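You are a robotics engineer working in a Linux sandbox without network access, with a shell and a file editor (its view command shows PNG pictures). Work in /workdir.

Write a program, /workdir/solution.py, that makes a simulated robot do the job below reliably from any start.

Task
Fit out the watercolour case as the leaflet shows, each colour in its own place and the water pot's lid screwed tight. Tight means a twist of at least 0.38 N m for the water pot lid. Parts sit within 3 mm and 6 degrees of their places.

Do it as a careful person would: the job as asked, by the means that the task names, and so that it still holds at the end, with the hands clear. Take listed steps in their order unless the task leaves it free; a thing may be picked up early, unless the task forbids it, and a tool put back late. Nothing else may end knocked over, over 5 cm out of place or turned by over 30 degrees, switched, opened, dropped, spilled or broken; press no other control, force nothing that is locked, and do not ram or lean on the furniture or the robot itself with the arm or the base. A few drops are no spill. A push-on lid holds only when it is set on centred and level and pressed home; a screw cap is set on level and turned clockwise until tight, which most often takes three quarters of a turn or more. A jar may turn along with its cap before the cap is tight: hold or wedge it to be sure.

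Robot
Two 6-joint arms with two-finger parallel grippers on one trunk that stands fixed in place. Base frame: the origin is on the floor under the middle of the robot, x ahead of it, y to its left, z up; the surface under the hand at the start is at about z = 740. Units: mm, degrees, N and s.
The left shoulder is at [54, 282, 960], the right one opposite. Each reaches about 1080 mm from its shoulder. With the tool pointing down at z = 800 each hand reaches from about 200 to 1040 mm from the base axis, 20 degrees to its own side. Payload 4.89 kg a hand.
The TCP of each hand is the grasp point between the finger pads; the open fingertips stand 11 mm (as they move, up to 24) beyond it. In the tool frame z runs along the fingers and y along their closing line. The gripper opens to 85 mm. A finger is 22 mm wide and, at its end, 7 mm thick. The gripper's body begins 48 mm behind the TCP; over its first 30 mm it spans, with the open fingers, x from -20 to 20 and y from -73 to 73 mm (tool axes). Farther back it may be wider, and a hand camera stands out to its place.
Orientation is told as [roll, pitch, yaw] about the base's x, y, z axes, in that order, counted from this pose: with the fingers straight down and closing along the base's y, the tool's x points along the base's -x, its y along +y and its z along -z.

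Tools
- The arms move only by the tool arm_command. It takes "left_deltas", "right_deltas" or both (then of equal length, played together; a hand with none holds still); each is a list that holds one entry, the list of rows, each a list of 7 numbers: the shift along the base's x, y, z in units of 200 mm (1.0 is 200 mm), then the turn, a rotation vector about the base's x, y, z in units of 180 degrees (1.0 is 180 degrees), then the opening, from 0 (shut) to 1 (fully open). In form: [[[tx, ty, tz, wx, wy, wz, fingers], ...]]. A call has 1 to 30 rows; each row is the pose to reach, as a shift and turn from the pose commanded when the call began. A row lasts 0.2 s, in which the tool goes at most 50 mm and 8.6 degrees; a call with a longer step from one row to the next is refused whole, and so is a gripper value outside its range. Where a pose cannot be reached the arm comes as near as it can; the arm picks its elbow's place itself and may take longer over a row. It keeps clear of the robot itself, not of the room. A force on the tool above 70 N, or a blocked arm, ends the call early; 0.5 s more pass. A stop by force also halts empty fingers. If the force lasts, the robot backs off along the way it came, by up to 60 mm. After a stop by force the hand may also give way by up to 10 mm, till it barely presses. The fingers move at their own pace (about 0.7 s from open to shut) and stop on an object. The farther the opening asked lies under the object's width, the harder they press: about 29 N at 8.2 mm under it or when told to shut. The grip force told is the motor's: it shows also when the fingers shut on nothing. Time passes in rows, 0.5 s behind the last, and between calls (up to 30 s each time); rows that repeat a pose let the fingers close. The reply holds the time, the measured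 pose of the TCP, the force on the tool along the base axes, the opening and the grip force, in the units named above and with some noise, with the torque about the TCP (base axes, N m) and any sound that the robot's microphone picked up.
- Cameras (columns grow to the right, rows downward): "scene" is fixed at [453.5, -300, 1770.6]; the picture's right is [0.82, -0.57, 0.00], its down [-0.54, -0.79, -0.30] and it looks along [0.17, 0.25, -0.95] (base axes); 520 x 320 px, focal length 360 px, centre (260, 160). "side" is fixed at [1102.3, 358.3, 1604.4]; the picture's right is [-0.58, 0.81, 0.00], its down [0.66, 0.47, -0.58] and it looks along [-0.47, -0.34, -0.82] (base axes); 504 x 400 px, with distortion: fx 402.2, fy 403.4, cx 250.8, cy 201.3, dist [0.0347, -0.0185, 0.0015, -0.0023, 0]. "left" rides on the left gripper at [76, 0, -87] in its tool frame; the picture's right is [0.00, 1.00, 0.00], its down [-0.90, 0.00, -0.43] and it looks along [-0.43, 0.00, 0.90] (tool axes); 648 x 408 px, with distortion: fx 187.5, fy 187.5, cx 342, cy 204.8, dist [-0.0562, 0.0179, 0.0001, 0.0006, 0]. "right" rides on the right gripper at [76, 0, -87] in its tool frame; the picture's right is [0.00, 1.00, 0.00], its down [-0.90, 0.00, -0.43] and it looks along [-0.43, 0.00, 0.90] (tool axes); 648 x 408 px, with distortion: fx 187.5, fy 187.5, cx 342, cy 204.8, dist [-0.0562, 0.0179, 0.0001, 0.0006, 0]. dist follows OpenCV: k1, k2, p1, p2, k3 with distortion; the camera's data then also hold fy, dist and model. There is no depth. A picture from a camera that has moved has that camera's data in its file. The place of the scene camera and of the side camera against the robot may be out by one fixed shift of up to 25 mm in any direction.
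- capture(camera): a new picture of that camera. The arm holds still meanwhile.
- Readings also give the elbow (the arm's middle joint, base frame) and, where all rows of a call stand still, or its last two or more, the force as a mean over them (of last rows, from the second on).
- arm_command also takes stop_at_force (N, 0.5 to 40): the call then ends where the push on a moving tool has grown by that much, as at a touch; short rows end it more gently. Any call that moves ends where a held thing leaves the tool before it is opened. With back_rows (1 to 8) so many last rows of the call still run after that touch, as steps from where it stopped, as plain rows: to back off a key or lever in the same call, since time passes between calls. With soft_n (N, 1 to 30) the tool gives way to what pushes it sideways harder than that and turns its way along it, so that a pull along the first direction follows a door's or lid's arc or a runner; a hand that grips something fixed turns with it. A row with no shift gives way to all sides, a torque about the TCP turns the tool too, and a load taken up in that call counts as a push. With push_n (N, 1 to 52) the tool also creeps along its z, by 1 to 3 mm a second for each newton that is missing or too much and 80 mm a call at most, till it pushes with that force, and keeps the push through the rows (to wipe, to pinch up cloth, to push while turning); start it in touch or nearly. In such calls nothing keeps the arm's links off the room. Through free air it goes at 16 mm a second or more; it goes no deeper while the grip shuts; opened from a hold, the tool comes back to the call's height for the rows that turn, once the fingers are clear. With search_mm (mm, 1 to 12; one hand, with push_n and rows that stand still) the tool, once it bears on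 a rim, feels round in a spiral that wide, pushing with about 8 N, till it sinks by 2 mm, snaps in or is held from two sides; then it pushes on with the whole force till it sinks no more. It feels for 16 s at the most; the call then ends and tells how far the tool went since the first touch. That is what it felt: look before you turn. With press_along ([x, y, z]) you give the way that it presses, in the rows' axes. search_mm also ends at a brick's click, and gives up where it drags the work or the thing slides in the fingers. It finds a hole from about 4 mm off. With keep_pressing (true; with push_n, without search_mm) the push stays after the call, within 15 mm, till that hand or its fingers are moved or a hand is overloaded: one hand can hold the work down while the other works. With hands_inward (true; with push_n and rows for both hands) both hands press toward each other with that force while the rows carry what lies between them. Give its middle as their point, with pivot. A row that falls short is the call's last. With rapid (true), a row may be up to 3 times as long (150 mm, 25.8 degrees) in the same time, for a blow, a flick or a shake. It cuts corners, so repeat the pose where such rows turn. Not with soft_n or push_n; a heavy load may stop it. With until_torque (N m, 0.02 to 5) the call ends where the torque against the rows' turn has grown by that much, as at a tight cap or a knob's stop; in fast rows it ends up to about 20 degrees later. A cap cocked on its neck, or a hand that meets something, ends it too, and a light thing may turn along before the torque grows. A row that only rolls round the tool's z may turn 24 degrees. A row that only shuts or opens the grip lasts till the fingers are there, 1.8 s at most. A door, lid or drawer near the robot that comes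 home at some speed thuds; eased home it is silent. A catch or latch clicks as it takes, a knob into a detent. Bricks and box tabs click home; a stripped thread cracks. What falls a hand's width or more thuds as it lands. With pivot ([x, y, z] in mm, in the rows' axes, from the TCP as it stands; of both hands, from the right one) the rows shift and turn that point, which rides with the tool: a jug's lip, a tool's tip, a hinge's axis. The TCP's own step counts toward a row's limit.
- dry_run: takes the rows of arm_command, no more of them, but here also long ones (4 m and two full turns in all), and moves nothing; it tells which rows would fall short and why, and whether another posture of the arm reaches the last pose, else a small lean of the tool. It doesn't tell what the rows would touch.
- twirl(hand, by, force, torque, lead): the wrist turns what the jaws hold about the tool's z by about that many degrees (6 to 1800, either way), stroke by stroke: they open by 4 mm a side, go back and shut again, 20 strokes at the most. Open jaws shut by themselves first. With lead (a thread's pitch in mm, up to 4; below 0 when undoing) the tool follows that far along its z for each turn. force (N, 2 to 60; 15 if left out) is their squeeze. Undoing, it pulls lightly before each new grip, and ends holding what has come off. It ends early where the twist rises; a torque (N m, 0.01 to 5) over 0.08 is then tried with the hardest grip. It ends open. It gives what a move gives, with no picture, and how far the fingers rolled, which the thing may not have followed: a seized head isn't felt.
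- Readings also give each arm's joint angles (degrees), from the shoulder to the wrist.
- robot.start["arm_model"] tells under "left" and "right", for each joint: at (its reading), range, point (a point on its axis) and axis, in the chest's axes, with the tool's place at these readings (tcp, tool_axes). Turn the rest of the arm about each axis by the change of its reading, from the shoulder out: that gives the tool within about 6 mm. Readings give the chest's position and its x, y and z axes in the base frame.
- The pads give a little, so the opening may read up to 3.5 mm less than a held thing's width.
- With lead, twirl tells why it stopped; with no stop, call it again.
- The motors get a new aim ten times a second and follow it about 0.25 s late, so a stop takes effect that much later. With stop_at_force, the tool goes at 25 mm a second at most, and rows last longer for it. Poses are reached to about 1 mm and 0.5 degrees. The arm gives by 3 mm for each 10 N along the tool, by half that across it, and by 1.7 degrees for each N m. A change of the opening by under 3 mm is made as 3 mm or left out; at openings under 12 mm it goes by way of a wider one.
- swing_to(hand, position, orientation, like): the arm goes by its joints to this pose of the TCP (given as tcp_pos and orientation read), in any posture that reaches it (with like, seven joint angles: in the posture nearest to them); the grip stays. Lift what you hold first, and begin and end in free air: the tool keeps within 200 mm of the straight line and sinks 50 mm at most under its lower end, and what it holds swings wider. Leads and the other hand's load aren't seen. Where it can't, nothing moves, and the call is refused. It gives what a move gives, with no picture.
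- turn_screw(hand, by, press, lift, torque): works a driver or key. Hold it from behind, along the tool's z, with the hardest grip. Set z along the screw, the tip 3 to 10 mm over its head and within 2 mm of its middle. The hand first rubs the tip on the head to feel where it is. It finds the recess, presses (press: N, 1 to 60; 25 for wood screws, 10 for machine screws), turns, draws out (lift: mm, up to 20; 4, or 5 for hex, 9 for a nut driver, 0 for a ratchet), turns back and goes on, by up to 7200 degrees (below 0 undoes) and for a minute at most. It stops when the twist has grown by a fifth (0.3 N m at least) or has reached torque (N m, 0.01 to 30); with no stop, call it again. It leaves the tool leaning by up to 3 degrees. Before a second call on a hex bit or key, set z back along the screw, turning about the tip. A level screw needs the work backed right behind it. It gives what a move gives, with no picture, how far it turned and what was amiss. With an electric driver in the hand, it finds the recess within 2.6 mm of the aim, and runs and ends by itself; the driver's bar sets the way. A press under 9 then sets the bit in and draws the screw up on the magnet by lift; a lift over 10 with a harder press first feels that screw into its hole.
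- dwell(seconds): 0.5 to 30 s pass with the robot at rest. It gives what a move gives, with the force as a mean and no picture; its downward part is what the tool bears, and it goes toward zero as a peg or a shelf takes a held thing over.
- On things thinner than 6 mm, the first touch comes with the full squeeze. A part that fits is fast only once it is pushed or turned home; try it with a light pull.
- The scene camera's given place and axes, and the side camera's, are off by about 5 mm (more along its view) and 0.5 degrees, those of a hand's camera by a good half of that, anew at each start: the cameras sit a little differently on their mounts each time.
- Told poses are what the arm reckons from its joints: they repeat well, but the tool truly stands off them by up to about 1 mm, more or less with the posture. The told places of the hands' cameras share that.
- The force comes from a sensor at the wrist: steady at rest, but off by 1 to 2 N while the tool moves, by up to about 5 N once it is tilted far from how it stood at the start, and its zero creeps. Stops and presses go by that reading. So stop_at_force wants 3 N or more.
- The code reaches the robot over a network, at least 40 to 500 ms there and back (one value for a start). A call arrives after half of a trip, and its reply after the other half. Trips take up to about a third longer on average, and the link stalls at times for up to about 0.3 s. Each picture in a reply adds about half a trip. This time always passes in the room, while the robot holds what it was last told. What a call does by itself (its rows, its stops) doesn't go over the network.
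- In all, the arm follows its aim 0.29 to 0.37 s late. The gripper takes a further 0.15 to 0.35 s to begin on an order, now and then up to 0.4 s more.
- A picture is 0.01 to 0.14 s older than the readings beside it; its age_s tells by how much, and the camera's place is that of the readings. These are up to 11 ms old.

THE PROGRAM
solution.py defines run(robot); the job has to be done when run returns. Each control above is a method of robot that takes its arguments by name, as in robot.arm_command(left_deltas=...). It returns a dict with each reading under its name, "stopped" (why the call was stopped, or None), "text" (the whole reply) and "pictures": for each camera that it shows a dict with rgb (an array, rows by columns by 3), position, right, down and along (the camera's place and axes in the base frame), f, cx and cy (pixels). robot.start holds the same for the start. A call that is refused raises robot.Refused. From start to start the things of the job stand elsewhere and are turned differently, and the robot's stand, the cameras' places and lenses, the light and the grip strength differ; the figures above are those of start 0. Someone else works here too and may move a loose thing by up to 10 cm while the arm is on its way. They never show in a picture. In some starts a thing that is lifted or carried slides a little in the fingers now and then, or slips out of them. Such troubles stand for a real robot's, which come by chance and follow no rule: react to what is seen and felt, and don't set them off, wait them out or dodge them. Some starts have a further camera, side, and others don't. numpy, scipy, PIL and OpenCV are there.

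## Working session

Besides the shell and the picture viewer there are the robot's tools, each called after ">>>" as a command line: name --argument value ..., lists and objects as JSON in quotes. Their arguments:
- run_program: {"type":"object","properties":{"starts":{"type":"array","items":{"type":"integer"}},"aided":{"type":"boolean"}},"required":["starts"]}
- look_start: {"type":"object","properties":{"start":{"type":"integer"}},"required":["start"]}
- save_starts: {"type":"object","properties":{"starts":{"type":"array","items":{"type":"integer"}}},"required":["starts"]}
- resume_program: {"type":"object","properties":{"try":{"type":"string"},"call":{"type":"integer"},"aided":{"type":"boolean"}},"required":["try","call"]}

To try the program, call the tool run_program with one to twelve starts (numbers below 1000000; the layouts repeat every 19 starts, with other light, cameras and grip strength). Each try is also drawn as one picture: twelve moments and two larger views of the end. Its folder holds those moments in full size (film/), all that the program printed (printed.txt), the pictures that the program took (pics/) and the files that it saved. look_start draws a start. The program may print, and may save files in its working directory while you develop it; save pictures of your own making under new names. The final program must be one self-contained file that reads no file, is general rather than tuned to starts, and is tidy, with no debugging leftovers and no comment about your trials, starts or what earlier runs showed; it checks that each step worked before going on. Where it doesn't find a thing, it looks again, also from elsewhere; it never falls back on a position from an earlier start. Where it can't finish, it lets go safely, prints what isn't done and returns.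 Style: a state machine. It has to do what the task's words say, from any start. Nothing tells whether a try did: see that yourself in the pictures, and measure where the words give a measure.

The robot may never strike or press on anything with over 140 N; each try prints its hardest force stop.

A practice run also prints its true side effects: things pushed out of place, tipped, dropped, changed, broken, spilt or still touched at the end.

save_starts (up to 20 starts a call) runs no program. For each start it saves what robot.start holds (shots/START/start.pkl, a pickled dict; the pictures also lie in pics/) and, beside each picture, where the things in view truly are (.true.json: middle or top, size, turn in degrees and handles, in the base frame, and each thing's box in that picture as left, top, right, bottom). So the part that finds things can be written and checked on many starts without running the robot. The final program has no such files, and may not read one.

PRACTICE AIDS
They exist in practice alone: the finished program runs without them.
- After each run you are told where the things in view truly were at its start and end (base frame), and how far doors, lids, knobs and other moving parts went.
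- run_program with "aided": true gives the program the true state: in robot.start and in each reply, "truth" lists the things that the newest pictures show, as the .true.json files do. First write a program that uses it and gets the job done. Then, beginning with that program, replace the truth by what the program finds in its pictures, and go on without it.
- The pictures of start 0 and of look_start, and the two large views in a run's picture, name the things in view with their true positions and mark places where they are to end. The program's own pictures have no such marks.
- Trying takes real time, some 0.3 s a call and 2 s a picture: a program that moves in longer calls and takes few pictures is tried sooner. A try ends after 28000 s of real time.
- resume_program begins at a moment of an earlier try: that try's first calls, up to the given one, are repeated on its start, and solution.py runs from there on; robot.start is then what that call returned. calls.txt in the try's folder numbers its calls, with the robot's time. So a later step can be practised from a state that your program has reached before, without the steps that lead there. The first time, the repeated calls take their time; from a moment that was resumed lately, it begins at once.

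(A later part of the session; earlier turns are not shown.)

```bash
cd /workdir && cat src/1_head* src/2_geom* src/3_shapes*
```

```text
"""Fits out the watercolour case in the order that its leaflet shows.

Units are mm, degrees and N. A pose is a 4 x 4 matrix in the robot's base frame.
"""
import functools
import itertools
from collections import namedtuple

import cv2
import numpy as np
from scipy.ndimage import map_coordinates
from scipy.optimize import linear_sum_assignment
from scipy.spatial import ConvexHull
from scipy.spatial.transform import Rotation


# ---------------------------------------------------------------- geometry

X, Y, Z = np.eye(3)


def unit(v):
    v = np.asarray(v, float)
    return v / (np.linalg.norm(v, axis=-1, keepdims=True) + 1e-12)


def shift(*xyz):
    pose = np.eye(4)
    pose[:3, 3] = np.hstack(xyz)
    return pose


def turn(vector):
    pose = np.eye(4)
    pose[:3, :3] = Rotation.from_rotvec(vector, degrees=True).as_matrix()
    return pose


def spin(degrees):
    return turn(Z * degrees)


def spin_about(pose, degrees):
    """The pose, turned about the upright through its origin."""
    return put_at(spin(degrees) @ pose, place_of(pose))


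def inverse(pose):
    return np.linalg.inv(pose)


def carry(pose, points):
    return np.asarray(points, float) @ pose[:3, :3].T + pose[:3, 3]


def place_of(pose):
    return pose[..., :3, 3]


def put_at(pose, position):
    pose = pose.copy()
    pose[:3, 3] = position
    return pose


def turn_of(pose):
    return Rotation.from_matrix(pose[:3, :3]).as_rotvec(degrees=True)


def yaw_of(pose):
    return np.degrees(np.arctan2(pose[1, 0] - pose[0, 1], pose[0, 0] + pose[1, 1]))


def angle_between(a, b):
    return np.degrees(np.arccos(np.clip(unit(a) @ unit(b), -1, 1)))


def tilt_of(pose):
    return angle_between(pose[:3, 2], Z)


def angle_apart(a, b):
    return np.linalg.norm(turn_of(inverse(a) @ b))


def swing(a, b):
    """The shortest turn that takes direction a to direction b."""
    return turn(unit(np.cross(a, b)) * angle_between(a, b))


def midway(a, b):
    return put_at(a @ turn(turn_of(inverse(a) @ b) / 2), place_of(a + b) / 2)


def wrap(degrees, period=360):
    return (degrees + period / 2) % period - period / 2


def distance(a, b):
    """Horizontal distance of two poses."""
    return np.linalg.norm(a[:2, 3] - b[:2, 3])


def block(x0, x1, y0, y1, z0, z1):
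    """A box as (pose of its middle, half sizes)."""
    low, high = np.array([x0, y0, z0], float), np.array([x1, y1, z1], float)
    return shift((low + high) / 2), np.abs(high - low) / 2


def moved(pose, blocks):
    return [(pose @ middle, half) for middle, half in blocks]


def corners(middle, half):
    return carry(middle, np.array(list(itertools.product((-1, 1), repeat=3))) * half)


def skin(blocks, spacing):
    """Points on the faces of boxes."""
    points = []
    for middle, half in blocks:
        axes = [np.linspace(-1, 1, int(np.ceil(2 * h / spacing)) + 1) for h in half]
        grid = np.stack(np.meshgrid(*axes), -1).reshape(-1, 3)
        points.append(carry(middle, grid[np.abs(grid).max(1) == 1] * half))
    return np.vstack(points)


class Obstacles:
    """Boxes to keep clear of."""

    def __init__(self, blocks):
        self.middles = np.array([middle for middle, _ in blocks])
        self.halves = np.array([half for _, half in blocks])
        self.extents = np.einsum('nij,nj->ni', np.abs(self.middles[:, :3, :3]), self.halves)

    def gap(self, points, limit):
        """Least distance from the points to the boxes, up to a limit; below zero inside one."""
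        points, places = np.atleast_2d(points), place_of(self.middles)
        apart = np.maximum(points.min(0) - places, places - points.max(0)) - self.extents
        near = apart.max(1) < limit
        out = np.abs((points - places[near, None]) @ self.middles[near, :3, :3]) - self.halves[near, None]
        away = np.linalg.norm(np.maximum(out, 0), axis=2) + np.minimum(out.max(2), 0)
        return away.min(initial=limit)

    def clear(self, points, margin):
        return self.gap(points, margin) >= margin


def hidden(eye, points, blocks):
    """Which of the sight lines from the eye to the points pass through a box."""
    if not blocks or not len(points):
        return np.zeros(len(points), bool)
    middles = np.array([b[0] for b in blocks])
    halves = np.array([b[1] for b in blocks])[:, None]
    start = (eye - place_of(middles))[:, None] @ middles[:, :3, :3]
    way = (points - eye) @ middles[:, :3, :3] + 1e-9
    a, b = (-halves - start) / way, (halves - start) / way
    enter, leave = np.minimum(a, b).max(2), np.maximum(a, b).min(2)
    return ((enter < leave) & (enter < 1) & (leave > 0)).any(0)


# ---------------------------------------------------------------- the gripper

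DOWN = turn(180 * Y)
CAMERA_AT = np.array([76.0, 0.0, -87.0])
FULL_OPENING = 85.0
HOUSING = [block(38, 102, -26, 26, -124, -74), block(-44, 44, -44, 44, -292, -150)]


def fingertip(width):
    """How far the fingertips stand beyond the TCP at this opening."""
    return 24.3 - 57.15 + np.sqrt(57.15 ** 2 - (width / 2 - 5.5) ** 2)


def finger_blocks(width):
    tip, y = fingertip(width), width / 2
    return [block(-11, 11, s * y, s * (y + thickness), tip - back, tip - front)
            for s in (1, -1) for thickness, front, back in ((7, 0, 7), (13.5, 7, 41))]


def palm_blocks(width):
    tip, y, span = fingertip(width), width / 2, 62 + 0.13 * width
    return [block(-19, 19, s * (y + 1), s * (y + 34), tip - 60, tip - 41) for s in (1, -1)] \
        + [block(-20, 20, -span, span, -85, -40), block(-38, 38, -42, 42, -150, -72)]


@functools.lru_cache(maxsize=None)
def finger_points(opening, width):
    """Points on the fingers as they go from an opening to a width."""
    return skin(finger_blocks(opening) + finger_blocks(width), 4.0)


@functools.lru_cache(maxsize=None)
def palm_points(opening):
    """Points on the hand behind its fingers."""
    return skin(palm_blocks(opening) + HOUSING, 18.0)


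@functools.lru_cache(maxsize=None)
def hand_points(opening):
    return np.vstack([skin(finger_blocks(opening), 12.0), palm_points(opening)])


def heading_of(tool):
    """The tool's yaw, once it is stood upright."""
    return yaw_of(swing(tool[:3, 2], -Z) @ tool @ DOWN)

# ---------------------------------------------------------------- shapes

def circle(radius, sides=24):
    angles = np.arange(sides) * 2 * np.pi / sides
    return radius * np.c_[np.cos(angles), np.sin(angles)]


def rectangle(x, y):
    return np.array([[x, y], [-x, y], [-x, -y], [x, -y]], float)


def stack(*layers):
    """The corners of a convex body, from (outline, height) pairs."""
    return np.vstack([np.c_[outline, np.full(len(outline), z)] for outline, z in layers])


def ridges(vertices, spacing, most=80):
    """Samples on the edges of a convex piece: point, tangent and both faces' normals."""
    hull = ConvexHull(vertices)
    samples = []
    for a, neighbours in enumerate(hull.neighbors):
        for k, b in enumerate(neighbours):
            n1, n2 = hull.equations[[a, b], :3]
            if a < b and n1 @ n2 < 0.9999:
                p, q = vertices[np.delete(hull.simplices[a], k)]
                count = np.clip(round(np.linalg.norm(q - p) / spacing), 1, most)
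                samples += [[p + (q - p) * (i + 0.5) / count, unit(np.cross(n1, n2)), n1, n2]
                            for i in range(count)]
    return np.array(samples)


def decal(outline, z, spacing):
    """Samples round a dark patch on a top face; the outline runs anticlockwise."""
    samples = []
    for p, q in zip(outline, np.roll(outline, -1, 0)):
        count = max(1, round(np.linalg.norm(q - p) / spacing))
        samples += [[[*(p + (q - p) * (i + 0.5) / count), z], [*unit(p - q), 0], Z, Z]
                    for i in range(count)]
    return np.array(samples)


class Shape:
    """The edges that a part shows, and the tint that sets it off from what lies round it."""

    def __init__(self, tint, solid, patches=(), shading=0.0, blocks=()):
        samples = np.vstack([solid, *patches])
        self.tint, self.shading, self.blocks = tint, shading, list(blocks)
        self.points, self.tangents = samples[:, 0], samples[:, 1]
        self.normals = samples[:, 2:].swapaxes(0, 1)
        self.values = np.ones((2, len(samples)))
        self.values[1, len(solid):] = 0

    def steps(self, poses, eye, every=1):
        """For each pose and sample the expected step in tint across the edge; 0 if unseen."""
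        local = np.einsum('hji,hj->hi', poses[:, :3, :3], eye - place_of(poses))
        grazing = 0.06 * np.linalg.norm(local, axis=1, keepdims=True)
        seen = []
        for normals, values in zip(self.normals[:, ::every], self.values[:, ::every]):
            facing = local @ normals.T - (self.points[::every] * normals).sum(1) > grazing
            seen.append(facing * values * (1 + self.shading * poses[:, 2, :3] @ normals.T))
        step = seen[0] - seen[1]
        return np.sign(step) * (np.abs(step) > 0.25)


def box_edges(*profile):
    """The edges of a box-like body, from (half length, half width, height) triples."""
    return ridges(stack(*((rectangle(x, y), z) for x, y, z in profile)), 3.0, 18)


def round_edges(*profile):
    """The edges of a round body, from (radius, height) pairs."""
    return ridges(stack(*((circle(radius), z) for radius, z in profile)), 4.0)


# ---------------------------------------------------------------- the kit and its leaflet

# The case's frame: origin in the middle of its underside, x to its back, y to its left.
FLOOR = 8.0
RAIL_ROWS, RAIL_Y, CELL_PITCH = (45.0, -16.0), 55.5, 26.0
SPONGE_AT, DISH_AT, RING_AT = (46.0, -56.3), (-17.0, -88.2), (46.0, -114.2)
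FORK_X, FORK_YS = -64.0, (-20.0, 60.0)
CASE_WALLS = [wall for s in (1, -1) for wall in (block(s * 84.4, s * 92, -153, 153, 0, 18),
                                                 block(-92, 92, s * 145.1, s * 153, 0, 18))]


def case_blocks():
    blocks = list(CASE_WALLS)
    for s in (1, -1):
        for x in RAIL_ROWS:
            y = RAIL_Y + s * 80.9
            blocks.append(block(x - 22.8, x + 22.8, y, y + s * 3.7, FLOOR, 13))
            blocks += [block(x + q * 19.15, x + q * 22.85, y, y - s * 14.6, FLOOR, 13) for q in (1, -1)]
        for (x, y), a, b in ((SPONGE_AT, 20.75, 13.7), (DISH_AT, 20.75, 26.75)):
            blocks += [block(x + s * a, x + s * (a + 2.8), y - b - 2.8, y + b + 2.8, FLOOR, 12),
                       block(x - a - 2.8, x + a + 2.8, y + s * b, y + s * (b + 2.8), FLOOR, 12)]
        blocks += [block(FORK_X + s * 6, FORK_X + s * 10, y - 4, y + 4, FLOOR, 22) for y in FORK_YS]
    blocks += [block(FORK_X - 10, FORK_X + 10, y - 4, y + 4, FLOOR, 14) for y in FORK_YS]
    for k in range(16):
        blocks += moved(shift(RING_AT, 0) @ spin(22.5 * k), [block(19.8, 23.5, -4.6, 4.6, FLOOR, 15)])
    return blocks


def case_shape():
    blocks = case_blocks()
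    samples = np.vstack([ridges(corners(*b), 4.0) for b in blocks])
    samples[:, 0, 2] = np.maximum(samples[:, 0, 2], FLOOR)
    inside = (np.abs(samples[:, 0, 0]) < 85) & (np.abs(samples[:, 0, 1]) < 146)
    return Shape('wood', samples[inside], blocks=blocks)


CASE = case_shape()
CASE_OUTLINE = block(-92, 92, -153, 153, 0, 60)
CASE_FLOOR = block(-92, 92, -153, 153, 0, FLOOR)

# The work station, in the frame of the case as it stands on its mat at first.
MAT_HEIGHT, MAT_THICKNESS, REST_HEIGHT = 749.0, 9.0, 8.7
TABLE = block(-202, 230, -535, 535, -50, -MAT_THICKNESS)
MAT = block(-174, 105, -431, 431, -MAT_THICKNESS, 0)
LEAFLET_STAND = moved(shift(118.5, 0, 1) @ turn(20 * Y), [block(0, 80, -262, 158, -12, 310)]) \
    + [block(130, 300, -262, 158, -MAT_THICKNESS, 30)]
TUB = block(119, 300, 216, 502, -MAT_THICKNESS, 64)
BRUSH_REST = [block(-154, -133, y - 4, y + 4, 0, 22) for y in (-30, 49)]
FURNITURE = LEAFLET_STAND + [TUB] + BRUSH_REST


# Hues: ranges of green to red, of blue to red and of blue itself, as logarithms and against the mat's.
ANY = (-9, 9)
ANY_HUE = (ANY, ANY, ANY)
GREY, WHITE = ((-0.05, 0.5), (0.1, 0.9), ANY), ((-0.05, 0.5), (0.1, 0.9), (0.25, 9))
BLUE, YELLOW, RED = ((0.2, 9), (0.55, 9), ANY), ((-0.3, 0.3), (-9, -0.2), ANY), ((-9, -0.35), (-9, 0.1), ANY)


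class Kind:
    """A sort of part. Its origin is in its middle, z points up and the fingers close along y.

    depth: how far beyond its middle the fingertips go. offsets: where along x it may be held.
    leans: how far the tool may lean on it while it is seated. turns: the yaws that seat it alike,
    or for a round part the tool's headings. squeeze: how far under its width the jaws are sent,
    give: how far under it they may then stand. rim: from what height over its seat on it is caught.
    """

    def __init__(self, size, shape, hues, depth, offsets=(0,), leans=15, turns=(0, 180), squeeze=10,
                 give=4.5, rim=2.5, is_round=False, body=None):
        self.size, self.shape, self.hues = np.array(size, float), shape, hues
        self.depth, self.offsets, self.leans, self.turns = depth, offsets, leans, turns
        self.squeeze, self.give, self.rim, self.is_round = squeeze, give, rim, is_round
        half = self.size / 2
        if is_round:
            self.body = [(spin(yaw), half * [1, 0.58, 1]) for yaw in (0, 60, 120)]
        else:
            self.body = [body or (np.eye(4), half)]

    def height(self, poses):
        """How far the middle lies above the lowest point in these attitudes."""
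        up = np.abs(poses[..., 2, :3])
        if self.is_round:
            return (np.hypot(up[..., 0], up[..., 1]) * self.size[0] + up[..., 2] * self.size[2]) / 2
        return up @ self.size / 2


PAN_EDGES = box_edges((9.7, 15.2, -4.5), (9.7, 15.2, 6))
PAINTED_PAN = Shape('white', PAN_EDGES, [decal(rectangle(7.8, 13.3), 6.2, 3.0)], shading=0.7)
POT_EDGES = round_edges((19.3, -19), (19.3, 4), (16.3, 21))
HANDLE_EDGES = ridges(stack((circle(3, 12), -62), (circle(5, 12), -35), (circle(5, 12), 62))[:, [2, 0, 1]], 4.0)
ANY_HEADING = (0, 30, -30, 60, -60, 90, -90)

RAIL = Kind((161, 37, 8), Shape('grey', box_edges((80.5, 18.5, 1), (80.5, 18.5, 2.5), (78, 17, 5))), GREY, 2.0,
            offsets=(0, 20, -20, 40, -40, 55, -55))
PAN = Kind((19, 30, 14), Shape('white', PAN_EDGES, shading=0.7), ANY_HUE, 0.5, leans=5)
SPONGE = Kind((40, 26, 20), Shape('yellow', box_edges((19, 12, -9), (19, 12.7, 9))), YELLOW, 3.0, give=9.5)
DISH = Kind((52, 40, 15), Shape('white', box_edges((24, 18, -7.5), (26, 20, 7.5)), shading=0.7), WHITE, 1.5,
            offsets=(0, 10, -10))
POT = Kind((38.6, 38.6, 42), Shape('cool', POT_EDGES, [decal(circle(13.3), 21, 4.0)]), GREY, 7.0,
           turns=ANY_HEADING, rim=4.5, is_round=True)
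LID = Kind((40.6, 40.6, 13), Shape('cool', round_edges((19.8, -6.5), (20.3, 6))), BLUE, 3.5,
           leans=0, turns=(110, 90), is_round=True)
SHUT_POT = Kind((40.6, 40.6, 48), Shape('cool', round_edges((19.3, -22), (20.3, 11), (20.3, 23.5))), BLUE, -15.0,
                leans=0, turns=ANY_HEADING, rim=5, is_round=True)
BRUSH = Kind((124, 10, 10), Shape('red', HANDLE_EDGES), RED, 4.0, offsets=(12, 0, 24), turns=(0,),
             body=block(-62, 112, -5, 5, -5, 5))

# The paints in the leaflet's order, each with its colour as a multiple of the mat's.
PAINTS = {'white': (1.56, 1.86, 2.29), 'yellow': (1.75, 1.69, 0.56), 'orange': (1.76, 1.00, 0.54),
          'red': (1.38, 0.41, 0.48), 'pink': (1.61, 1.05, 1.76), 'purple': (0.87, 0.57, 1.61),
          'blue': (0.41, 0.63, 1.94), 'teal': (0.37, 1.36, 1.70), 'green': (0.53, 1.19, 0.57),
          'beige': (1.49, 1.43, 1.16), 'brown': (0.92, 0.68, 0.60), 'black': (0.40, 0.43, 0.53)}
SHADED_WHITE = (1.5, 1.62, 1.85)
PALE = [list(PAINTS).index(colour) for colour in ('white', 'beige')]
BLANK_COSTS = np.array([0.0] + [1.0] * (len(PAINTS) - 1))

Step = namedtuple('Step', 'name kind seat')


def leaflet():
    """The parts in the order of the leaflet, each with its pose in the case."""
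    steps = [Step(f'{row} rail', RAIL, shift(x, RAIL_Y, FLOOR + 4) @ spin(90))
             for row, x in zip(('back', 'front'), RAIL_ROWS)]
    for number, colour in enumerate(PAINTS):
        cell = RAIL_ROWS[number // 6], RAIL_Y + (2.5 - number % 6) * CELL_PITCH
        steps.append(Step(f'{colour} pan', PAN, shift(cell, FLOOR + 10) @ spin(90)))
    return steps + [Step('sponge', SPONGE, shift(SPONGE_AT, FLOOR + 10)),
                    Step('dish', DISH, shift(DISH_AT, FLOOR + 7.5) @ spin(90)),
                    Step('water pot', POT, shift(RING_AT, FLOOR + 21)),
                    Step('lid', LID, shift(RING_AT, FLOOR + 48.5)),
                    Step('brush', BRUSH, shift(FORK_X, 32.3, 19) @ spin(-90))]


LEAFLET = leaflet()
SHUT_POT_STEP = Step('shut water pot', SHUT_POT, shift(RING_AT, FLOOR + SHUT_POT.size[2] / 2))
```

```bash
cd /workdir && cat src/4_vision* src/5_recognise*
```

```text
# ---------------------------------------------------------------- seeing

FINGER_ROW = 224


def sample(image, pixels):
    """The image at these (column, row) places."""
    at = [pixels[..., 1], pixels[..., 0]]
    if image.ndim == 2:
        return map_coordinates(image, at, np.float32, order=1, mode='nearest')
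    return np.stack([sample(image[..., c], pixels) for c in range(image.shape[2])], -1)


def edge_field(rgb):
    """Edge directions as doubled-angle vectors: long at a clear edge, whatever its polarity."""
    r, g, b = cv2.split(np.log(cv2.GaussianBlur(np.float32(rgb), (0, 0), 0.7) + 25))
    total = 0
    for channel in ((r + g + b) / 3, 1.5 * (r - b), 2 * g - r - b):
        dy, dx = np.gradient(channel)
        total = total + (dx + 1j * dy) ** 2
    peak = cv2.dilate(np.abs(total).astype(np.float32), np.ones((3, 3)))
    return (total / (peak + 0.035 ** 2)).astype(np.complex64)


class View:
    """One picture with its camera, the boxes of the hand in front of it, and the mat's colour."""

    def __init__(self, picture, mount, blocks, wood):
        u, _, vt = np.linalg.svd(np.array([picture['right'], picture['down'], picture['along']], float).T)
        self.told = shift(picture['position'])
        self.told[:3, :3] = u @ vt
        self.focal = np.array([picture['f'], picture.get('fy', picture['f'])])
        self.centre = np.array([picture['cx'], picture['cy']])
        self.dist = picture.get('dist', np.zeros(5))
        self.rgb = np.ascontiguousarray(picture['rgb'], np.uint8)
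        self.blocks, self.wood = blocks, wood
        self.maps = {}
        self.mount(mount)

    def mount(self, correction):
        self.pose = self.told @ correction
        self.eye = place_of(self.pose)

    def project(self, points):
        """Pixels of the points, and which of them lie in the picture."""
        local = (points - self.eye) @ self.pose[:3, :3]
        depth = np.maximum(local[..., 2], 1)
        x, y = local[..., 0] / depth, local[..., 1] / depth
        k1, k2, p1, p2, k3 = self.dist
        r2 = np.minimum(x * x + y * y, 4)
        gain = 1 + r2 * (k1 + r2 * (k2 + r2 * k3))
        bent = np.stack([x * gain + 2 * p1 * x * y + p2 * (r2 + 2 * x * x),
                         y * gain + 2 * p2 * x * y + p1 * (r2 + 2 * y * y)], -1)
        pixels = bent * self.focal + self.centre
        (rows, columns, _), column, row = self.rgb.shape, pixels[..., 0], pixels[..., 1]
        inside = (r2 < 2.4) & (depth > 15) & (column > 4) & (row > 4) & (column < columns - 5) & (row < rows - 5)
        return pixels, inside

    def slope(self, points):
        """Pixels per mm along the base's axes, as N x 2 x 3."""
        pixels = self.project(points[:, None] + 0.05 * np.eye(4, 3))[0]
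        return (pixels[:, :3] - pixels[:, 3:]).swapaxes(1, 2) / 0.05

    def sees(self, points):
        points = np.atleast_2d(points)
        return self.project(points)[1] & ~hidden(self.eye, points, self.blocks)

    def colour(self, points):
        return np.median(sample(self.rgb, self.project(points)[0]), 0)

    def ceiling(self):
        """The level at which each channel clips."""
        if 'ceiling' not in self.maps:
            self.maps['ceiling'] = np.percentile(self.rgb[::2, ::2].reshape(-1, 3), 99.9, axis=0)
        return self.maps['ceiling']

    def tint(self, name):
        if name not in self.maps:
            r, g, b = cv2.split(cv2.GaussianBlur(np.float32(self.rgb), (0, 0), 0.6))
            wr, wg, wb = map(float, self.wood)
            if name == 'wood':
                value = r - 0.8 * b
            elif name == 'white':
                value = 1.5 * (np.minimum(np.minimum(r, g), b) - 0.7 * wb / wr * np.maximum(np.maximum(r, g), b))
            elif name == 'grey':
                value = 150 * np.log((b + 3) / (r + 3) * wr / wb).clip(0, 0.4) * (4 * r / wr - 1.6).clip(0, 1)
            elif name == 'red':
                value = wg / wr * r - g
            elif name == 'yellow':
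                value = 1.5 * (wb / wg * g - b)
            else:
                value = 1.5 * (b - wb / wr * r)
            self.maps[name] = value
        return self.maps[name]

    def edges(self):
        if 'edges' not in self.maps:
            self.maps['edges'] = edge_field(self.rgb)
        return self.maps['edges']


def match_edges(shape, pose, view, reach, blocks):
    """Seeks the shape's edges in a view, within reach pixels of where the pose puts them.

    Gives the points in sight, their pixel shift per mm, the offsets found and which were found.
    """
    step = shape.steps(pose[None], view.eye)[0]
    points = carry(pose, shape.points[step != 0])
    tangents = shape.tangents[step != 0] @ pose[:3, :3].T * step[step != 0, None]
    sight = points - view.eye
    margin = np.linalg.norm(sight, axis=1, keepdims=True) / view.focal[0]
    outside = points - 2 * margin * unit(np.cross(tangents, sight))
    pixels, keep = view.project(points)
    if shape.blocks:
        keep &= ~hidden(view.eye, outside + sight, view.blocks + blocks + moved(pose, shape.blocks))
        keep &= ~hidden(view.eye, points - 0.5 * unit(sight), moved(pose, shape.blocks))
    else:
        keep &= ~hidden(view.eye, outside - 2 * unit(sight), view.blocks + blocks)
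    points, pixels = points[keep], pixels[keep]
    slope = view.slope(points)
    along = unit(np.einsum('nij,nj->ni', slope, tangents[keep]))
    across = along[:, ::-1] * [1, -1]
    stations = np.arange(-reach - 1, reach + 1.01, 0.5)
    strip = pixels[:, None, None] + stations[:, None, None] * across[:, None, None] \
        + np.array([-1, 0, 1])[:, None] * along[:, None, None]
    profile = sample(view.tint(shape.tint), strip).mean(2)
    rise, stations = profile[:, 2:] - profile[:, :-2], stations[1:-1]
    before, middle, after = rise[:, :-2], rise[:, 1:-1], rise[:, 2:]
    peaks = (middle >= before) & (middle >= after) & (middle > 2.5)
    best = np.argmax(peaks * np.sqrt(np.abs(middle)) * np.exp(-(stations[1:-1] / reach) ** 2), 1)
    a, b, c, found = (m[np.arange(len(best)), best] for m in (before, middle, after, peaks))
    offsets = stations[best + 1] + 0.25 * (a - c) / np.minimum(a - 2 * b + c, -1e-6)
    return points, np.einsum('ni,nij->nj', across, slope), np.where(found, offsets, 0), found


def rigid_rows(points, gains, frame):
    """Pixel shifts per mm and per degree of a motion in this frame."""
    gains = gains @ frame[:3, :3]
    return np.hstack([gains, np.radians(np.cross(carry(inverse(frame), points), gains))])


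def motion(vector):
    return shift(vector[:3]) @ turn(vector[3:])


def robust_step(rows, offsets, state, spread, scale):
    """The change of state that explains the offsets, with outliers weighed down."""
    prior = np.diag(1 / np.square(spread))
    change, weights = np.zeros(len(state)), 1 / (1 + (offsets / (2 * scale)) ** 2)
    for _ in range(5):
        weighed = rows.T * weights
        change = np.linalg.solve(weighed @ rows + prior, weighed @ offsets - prior @ state)
        weights = 1 / (1 + ((offsets - rows @ change) / scale) ** 2)
    return change


def fit(shape, pose, views, spread, blocks=(), axes=np.eye(4), reaches=(4, 3, 2, 2)):
    """Refines a pose; spread tells how free it is along and about the axes.

    Gives the pose and the share of the shape's edges that are seen where it puts them.
    """
    frame = put_at(axes, place_of(pose))
    start, state, share = inverse(frame) @ pose, np.zeros(6), 0.0
    for reach in reaches:
        matches = [match_edges(shape, pose, view, reach, list(blocks)) for view in views]
        points, gains, offsets, found = (np.concatenate(m) for m in zip(*matches))
        if found.sum() < 8:
            return pose, 0.0
        rows = rigid_rows(points[found], gains[found], put_at(frame, place_of(pose)))
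        change = robust_step(rows, offsets[found], state, spread, reach / 4)
        state += change
        pose = frame @ motion(state) @ start
        share = np.exp(-(offsets[found] - rows @ change) ** 2).sum() / (len(found) + 4)
    return pose, share


def calibrate(case, views):
    """Finds the case and how the camera sits on its mount, from views in differing attitudes."""
    spread = [30, 30, 0.3, 0.02, 0.02, 10, 1, 1, 1, 0.1, 0.1, 0.1]
    start, state, share = case, np.zeros(12), 0.0
    for reach in (9, 7, 5, 4, 3, 2, 2):
        rows, offsets, total = [], [], 0
        for view in views:
            points, gains, offset, found = match_edges(CASE, case, view, reach, [])
            rows.append(np.hstack([rigid_rows(points, gains, case), -rigid_rows(points, gains, view.pose)])[found])
            offsets.append(offset[found])
            total += len(found)
        rows, offsets = np.vstack(rows), np.concatenate(offsets)
        change = robust_step(rows, offsets, state, spread, reach / 4)
        state += change
        case, mount = start @ motion(state[:6]), motion(state[6:])
        for view in views:
            view.mount(mount)
        share = np.exp(-(offsets - rows @ change) ** 2).sum() / (total + 4)
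    return case, mount, share


def has_hue(colours, wood, hues):
    """Which colours differ from wood and lie in these ranges."""
    logs = np.log((colours + 3.0) / wood)
    green, blue = logs[..., 1] - logs[..., 0], logs[..., 2] - logs[..., 0]
    fits = np.hypot(green, blue) > 0.2
    for value, (low, high) in zip((green, blue, logs[..., 2]), hues):
        fits &= (low < value) & (value < high)
    return fits


def plan_maps(views, area, z, cell, hues):
    """The views' edges on a level plane, and where they show these hues; columns run along x, rows along y."""
    x0, x1, y0, y1 = area
    x, y = np.meshgrid(np.arange(x0, x1, cell), np.arange(y0, y1, cell))
    points = np.stack([x, y, np.full(x.shape, z)], -1)
    edges, patches, weights = 0, np.zeros(x.shape), 1e-3
    for view in views:
        pixels, inside = view.project(points)
        inside &= pixels[..., 1] < FINGER_ROW
        sight = points - view.eye
        weight = inside * (200 * sight[..., 2] / np.einsum('ijk,ijk->ij', sight, sight)) ** 2
        picture = cv2.remap(view.rgb, pixels.astype(np.float32), None, cv2.INTER_LINEAR,
                            borderMode=cv2.BORDER_REPLICATE)
        edges, weights = edges + weight * edge_field(picture), weights + weight
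        if hues:
            patches += weight * has_hue(picture, view.wood, hues)
    return edges / weights, patches / weights


def spot(shape, views, area, z, yaws, cell, hues=None):
    """Yields poses of an upright shape whose origin lies at height z, the likeliest first."""
    step = shape.steps(np.eye(4)[None], Z * 1e5)[0]
    upper = (step != 0) & (shape.points[:, 2] > shape.points[step != 0, 2].max() - 11)
    points, tangents = shape.points[upper], shape.tangents[upper]
    field, patches = plan_maps(views, area, z + points[:, 2].mean(), cell, hues)
    parts = [cv2.GaussianBlur(part.astype(np.float32), (0, 0), 1.0) for part in (field.real, field.imag)]
    radius = int(np.linalg.norm(points[:, :2], axis=1).max() / cell) + 1
    scores = []
    for yaw in yaws:
        column, row = np.round(carry(spin(yaw), points)[:, :2] / cell).astype(int).T + radius
        kernel = np.zeros((2 * radius + 1,) * 2, np.complex64)
        np.add.at(kernel, (row, column), -(carry(spin(yaw), tangents) @ [1, 1j, 0]) ** 2 / len(points))
        scores.append(sum(cv2.filter2D(part, -1, k.copy(), borderType=cv2.BORDER_CONSTANT)
                          for part, k in zip(parts, (kernel.real, kernel.imag))))
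    girth = np.abs(points[:, :2]).max(0).min()
    best, which = np.max(scores, 0) + 0.25 * cv2.GaussianBlur(patches, (0, 0), 0.7 * girth / cell), np.argmax(scores, 0)
    while best.max() > 0:
        row, column = np.unravel_index(best.argmax(), best.shape)
        yield shift(area[0] + column * cell, area[2] + row * cell, z) @ spin(yaws[which[row, column]])
        cv2.circle(best, (int(column), int(row)), int(20 / cell), -1.0, -1)


def edge_scores(shape, poses, views):
    """How well each of many poses lines up with the edges in the views."""
    every = max(1, len(shape.points) // 56)
    middle = np.median(place_of(poses), 0)
    points = np.vstack([shape.points[::every].T, np.ones(len(shape.points[::every]))])
    relative = poses[:, :3] - shift(middle)[:3] * [0, 0, 0, 1]
    total = 0
    for view in views:
        slope = view.slope(middle[None])[0]
        plane = slope[0] + 1j * slope[1]
        nearness = view.pose[:3, 2] / ((middle - view.eye) @ view.pose[:3, 2])
        pixels = view.project(middle)[0] @ [1, 1j] + plane @ relative @ points / (1 + nearness @ relative @ points)
        rows, columns = view.rgb.shape[:2]
        edges = view.edges()[np.clip(pixels.imag + 0.5, 0, rows - 1).astype(int),
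                             np.clip(pixels.real + 0.5, 0, columns - 1).astype(int)]
        along = plane @ poses[:, :3, :3] @ shape.tangents[::every].T
        length = np.abs(along) + 1e-6
        agree = -(edges * np.conj(along) ** 2).real / length - 0.2 * length
        total = total + (agree * (shape.steps(poses, view.eye, every) != 0)).sum(1) / np.linalg.norm(slope[0])
    return total


def search(kind, middle, levels, views):
    """The pose of a part that lies in any attitude near this point, on one of these levels."""
    rng, count = np.random.default_rng(0), 1500
    lean = unit(rng.normal(size=(count, 3)) * [1, 1, 0]) * rng.uniform(0, 1, (count, 1))
    lean[:count // 2] = 0
    chances = (1, 0, 0) if kind.size[0] > 100 else (0.65, 0.3, 0.05) if kind is PAN else (0.8, 0.05, 0.15)
    lying = np.array([0 * X, 90 * Y, 90 * X])[rng.choice(3, count, p=chances)]
    attitude = Rotation.from_rotvec(rng.uniform(0, 360, (count, 1)) * Z, degrees=True) \
        * Rotation.from_rotvec(lean * min(45, 1400 / kind.size.max()), degrees=True) \
        * Rotation.from_rotvec(lying, degrees=True)
    poses = np.tile(np.eye(4), (count, 1, 1))
    poses[:, :3, :3] = attitude.as_matrix()
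    poses[:, :2, 3] = middle[:2] + rng.normal(0, 4, (count, 2))
    poses[:, 2, 3] = rng.choice(levels, count) + kind.height(poses)
    for keep, reach in ((80, 1.8), (40, 1.2), (20, 0.7), (10, 0.4)):
        best = poses[np.argsort(-edge_scores(kind.shape, poses, views))[:keep]]
        tries = np.repeat(best, 10, 0)
        jitter = Rotation.from_rotvec(rng.normal(0, 120 / kind.size.max() * reach, (len(tries), 3)), degrees=True)
        tries[:, :3, :3] = jitter.as_matrix() @ tries[:, :3, :3]
        tries[:, :3, 3] += rng.normal(0, 0.8 * reach, (len(tries), 3))
        poses = np.vstack([best, tries])
    return poses[edge_scores(kind.shape, poses, views).argmax()]


def face_points(kind, pose):
    """Points about the middle of a part's top."""
    return carry(pose, stack((rectangle(*kind.size[:2] / 6), kind.size[2] / 2), ([[0, 0]], kind.size[2] / 2)))


def hue_fits(kind, pose, views):
    """Whether most views show the kind's hue on some of the part at this pose."""
    points = carry(pose, skin([(np.eye(4), kind.size / 2 - 1)], kind.size.min() / 3))
    return np.median([has_hue(sample(v.rgb, v.project(points)[0]), v.wood, kind.hues).mean() for v in views]) > 0.1


def shows_white(pan, views):
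    """Whether there is a white rim or wall at this pose."""
    points = carry(pan, skin([(np.eye(4), PAN.size / 2 - 1)], 3))
    return np.median([np.percentile(sample(v.tint('white'), v.project(points)[0]), 90) / v.wood[2] for v in views]) > 0.58


def paint_costs(pan, views):
    """How badly each paint explains the pan's top, for any light, glare and clipping; None if unseen."""
    upness = max(0.0, pan[2, 2])
    light, glare = (grid.reshape(-1, 1, 1) for grid in np.meshgrid(np.linspace(-3, 3, 19), np.linspace(0, 1.5, 16) ** 2))
    shade = (0.62 + 0.38 * upness) * np.exp(light * (0.3 - 0.15 * upness))
    paints = np.array([*PAINTS.values(), SHADED_WHITE])
    shown = ((paints * shade) ** 2.2 + glare * np.array([1, 1.3, 1.75]) ** 2.2) ** (1 / 2.2)
    costs = []
    for view in views:
        if unit(view.eye - place_of(pan)) @ pan[:3, 2] > 0.28:
            miss = (np.minimum(shown * view.wood, view.ceiling()) - view.colour(face_points(PAN, pan))) \
                / (0.06 * view.wood.mean())
            cost = (np.square(miss).sum(2) + light[:, 0] ** 2 + 4 * glare[:, 0]).min(0)
            cost[0] = min(cost[0], cost[-1] + 12 * upness ** 2)
            costs.append(np.log1p(cost[:-1] / 4))
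    return np.mean(costs, 0) if costs else None


def is_coloured(costs):
    """Whether a reading shows a paint that can't be taken for the pan's own white."""
    return costs is not None and costs.argmin() not in PALE


def same_box(pose):
    """The poses in which a part fills the same box."""
    return [pose @ turn(180 * axis) for axis in (0 * X, X, Y, Z)]


def turn_paint_up(pan, views):
    """The pan's pose, turned over if its other face shows a colour, and how well each paint suits its top."""
    readings = [(pose, paint_costs(pose, views)) for pose in (pan, pan @ turn(180 * Y))]
    coloured = [(pose, costs) for pose, costs in readings if is_coloured(costs)]
    return min(coloured, key=lambda c: c[1].min() - c[1][0]) if coloured else readings[0]


def lying_flat(kind, pose, levels):
    """The nearest pose in which a part lies flat on one of these levels."""
    up = pose[2, :3]
    axis = np.eye(3)[np.abs(up).argmax()] * np.sign(up[np.abs(up).argmax()])
    if kind.is_round and abs(up[2]) < 0.7:
        axis = up * [1, 1, 0]
    flat = put_at(swing(pose[:3, :3] @ axis, Z) @ pose, place_of(pose))
    flat[2, 3] = min(levels + kind.height(flat), key=lambda z: abs(z - pose[2, 3]))
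    return flat


def apart(kind, a, b):
    """How far any corner of a part lies apart in two poses."""
    return np.linalg.norm(corners(a, kind.size / 2) - corners(b, kind.size / 2), axis=1).max()


def settle(kind, shape, pose, views, levels, blocks):
    """Fits a part as lying flat and as leaning; flat counts unless leaning explains clearly more."""
    lean = 8 if kind.size[0] < 100 else 1.5
    free, free_share = fit(shape, pose, views, [3, 3, 3, lean, lean, 8], blocks, reaches=(5, 3, 2, 2))
    flat = lying_flat(kind, free, levels)
    flat, flat_share = fit(shape, flat, views, [3, 3, 0.01, 0.01, 0.01, 8], blocks, reaches=(3, 2, 2))
    leaning = apart(kind, flat, free) > 3.5 and tilt_of(flat @ inverse(free)) > 0.7 * lean and free_share > 1.1 * flat_share
    return (free, free_share) if leaning or free_share > 1.6 * flat_share else (flat, flat_share)


Sighting = namedtuple('Sighting', 'share pose paint')
LEAST_SHARE, SURE_SHARE = 0.35, 0.55


def slide_into_tint(kind, pose, views):
    """A long part's pose, shifted along it to where most of its length shows its tint."""
    half, shifts = int(kind.size[0] / 2), np.arange(-90, 91)
    points = carry(pose, [[x, y, kind.size[2] / 4] for x in range(-half - 90, half + 91)
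                          for y in kind.size[1] * np.array([-0.25, 0, 0.25])])
    votes = 0
    for view in views:
        seen, tints = view.sees(points), sample(view.tint(kind.shape.tint), view.project(points)[0])
        level = max(10, np.percentile(tints * seen, 75))
        votes = votes + seen * (np.clip(tints / level, 0, 0.6) - 0.3)
    totals = np.convolve(votes.reshape(-1, 3).sum(1), np.ones(2 * half + 1), 'valid')
    return pose @ shift(shifts[np.argmax(totals - 0.02 * np.abs(shifts))] * X)


def examine(kind, pose, views, levels, blocks):
    """Fits a part from a pose that is nearly right."""
    if kind is PAN:
        pose, paint = turn_paint_up(pose, views)
        pose, share = settle(kind, PAINTED_PAN if is_coloured(paint) else PAN.shape, pose, views, levels, blocks)
        return Sighting(share * shows_white(pose, views), *turn_paint_up(pose, views))
    starts = [pose]
    if kind.size[0] > 100:
        pose = slide_into_tint(kind, fit(kind.shape, pose, views, [4, 4, 1, 0.1, 0.1, 3], blocks, reaches=(4, 2))[0], views)
        starts = [pose @ spin(yaw) for yaw in ((0, 180) if kind is BRUSH else (0,))]
        starts = [max((fit(kind.shape, start, views, [4, 4, 1, 0.1, 0.1, 3], blocks, reaches=(4, 2)) for start in starts),
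                      key=lambda result: result[1])[0]]
    pose, share = settle(kind, kind.shape, starts[0], views, levels, blocks)
    return Sighting(share * hue_fits(kind, pose, views), pose, None)


def locate(kind, guess, views, levels, blocks):
    """The best account of a part that lies near a guessed pose; only pans are apt to lie tumbled."""
    first = examine(kind, guess, views, levels, blocks)
    if first.share > SURE_SHARE + 0.15:
        return first
    found = same_box(search(kind, place_of(guess), levels, views))
    second = examine(kind, min(found, key=(lambda p: angle_apart(p, guess)) if kind is PAN else tilt_of),
                     views, levels, blocks)
    doubt = 1.3 if kind is not PAN and tilt_of(second.pose) > tilt_of(first.pose) + 45 else 1.05
    return second if second.share > doubt * first.share else first


def seat_in_hand(shape, pose, tool, view):
    """How far along the finger pads a held part shows from where it was gripped; None if it doesn't show."""
    fits = [fit(shape, shift(along * tool[:3, 0]) @ pose, [view], [3, 0.3, 0.01, 0.01, 0.01, 0.3], axes=tool,
                reaches=(4, 3, 2)) + (along,) for along in (0, -5, 5, -10, 10)]
    seen, share, _ = max(fits, key=lambda result: result[1] * (1.4 if result[2] == 0 else 1))
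    return place_of(seen - pose) @ tool[:3, 0] if share > LEAST_SHARE else None


def rim_shadow(pan, view):
    """How dark the line just inside a blank pan's near rim is: a cake of paint makes one, the underside none."""
    sight = (view.eye - place_of(pan)) @ pan[:3, :3]
    near = np.abs(sight[:2]).argmax()
    outward, along = np.eye(3)[near] * np.sign(sight[near]), np.eye(3)[1 - near]
    half = PAN.size / 2
    points = (half[near] - np.arange(-2, 5, 0.2))[:, None] * outward + 6 * np.sign(sight[2]) * Z \
        + np.linspace(-0.6, 0.6, 21)[:, None, None] * half[1 - near] * along
    profile = sample(view.rgb, view.project(carry(pan, points))[0]).mean((0, 2))
    banks = np.minimum(np.maximum.accumulate(profile), np.maximum.accumulate(profile[::-1])[::-1])
    return (1 - profile / banks)[10:28].max()
```

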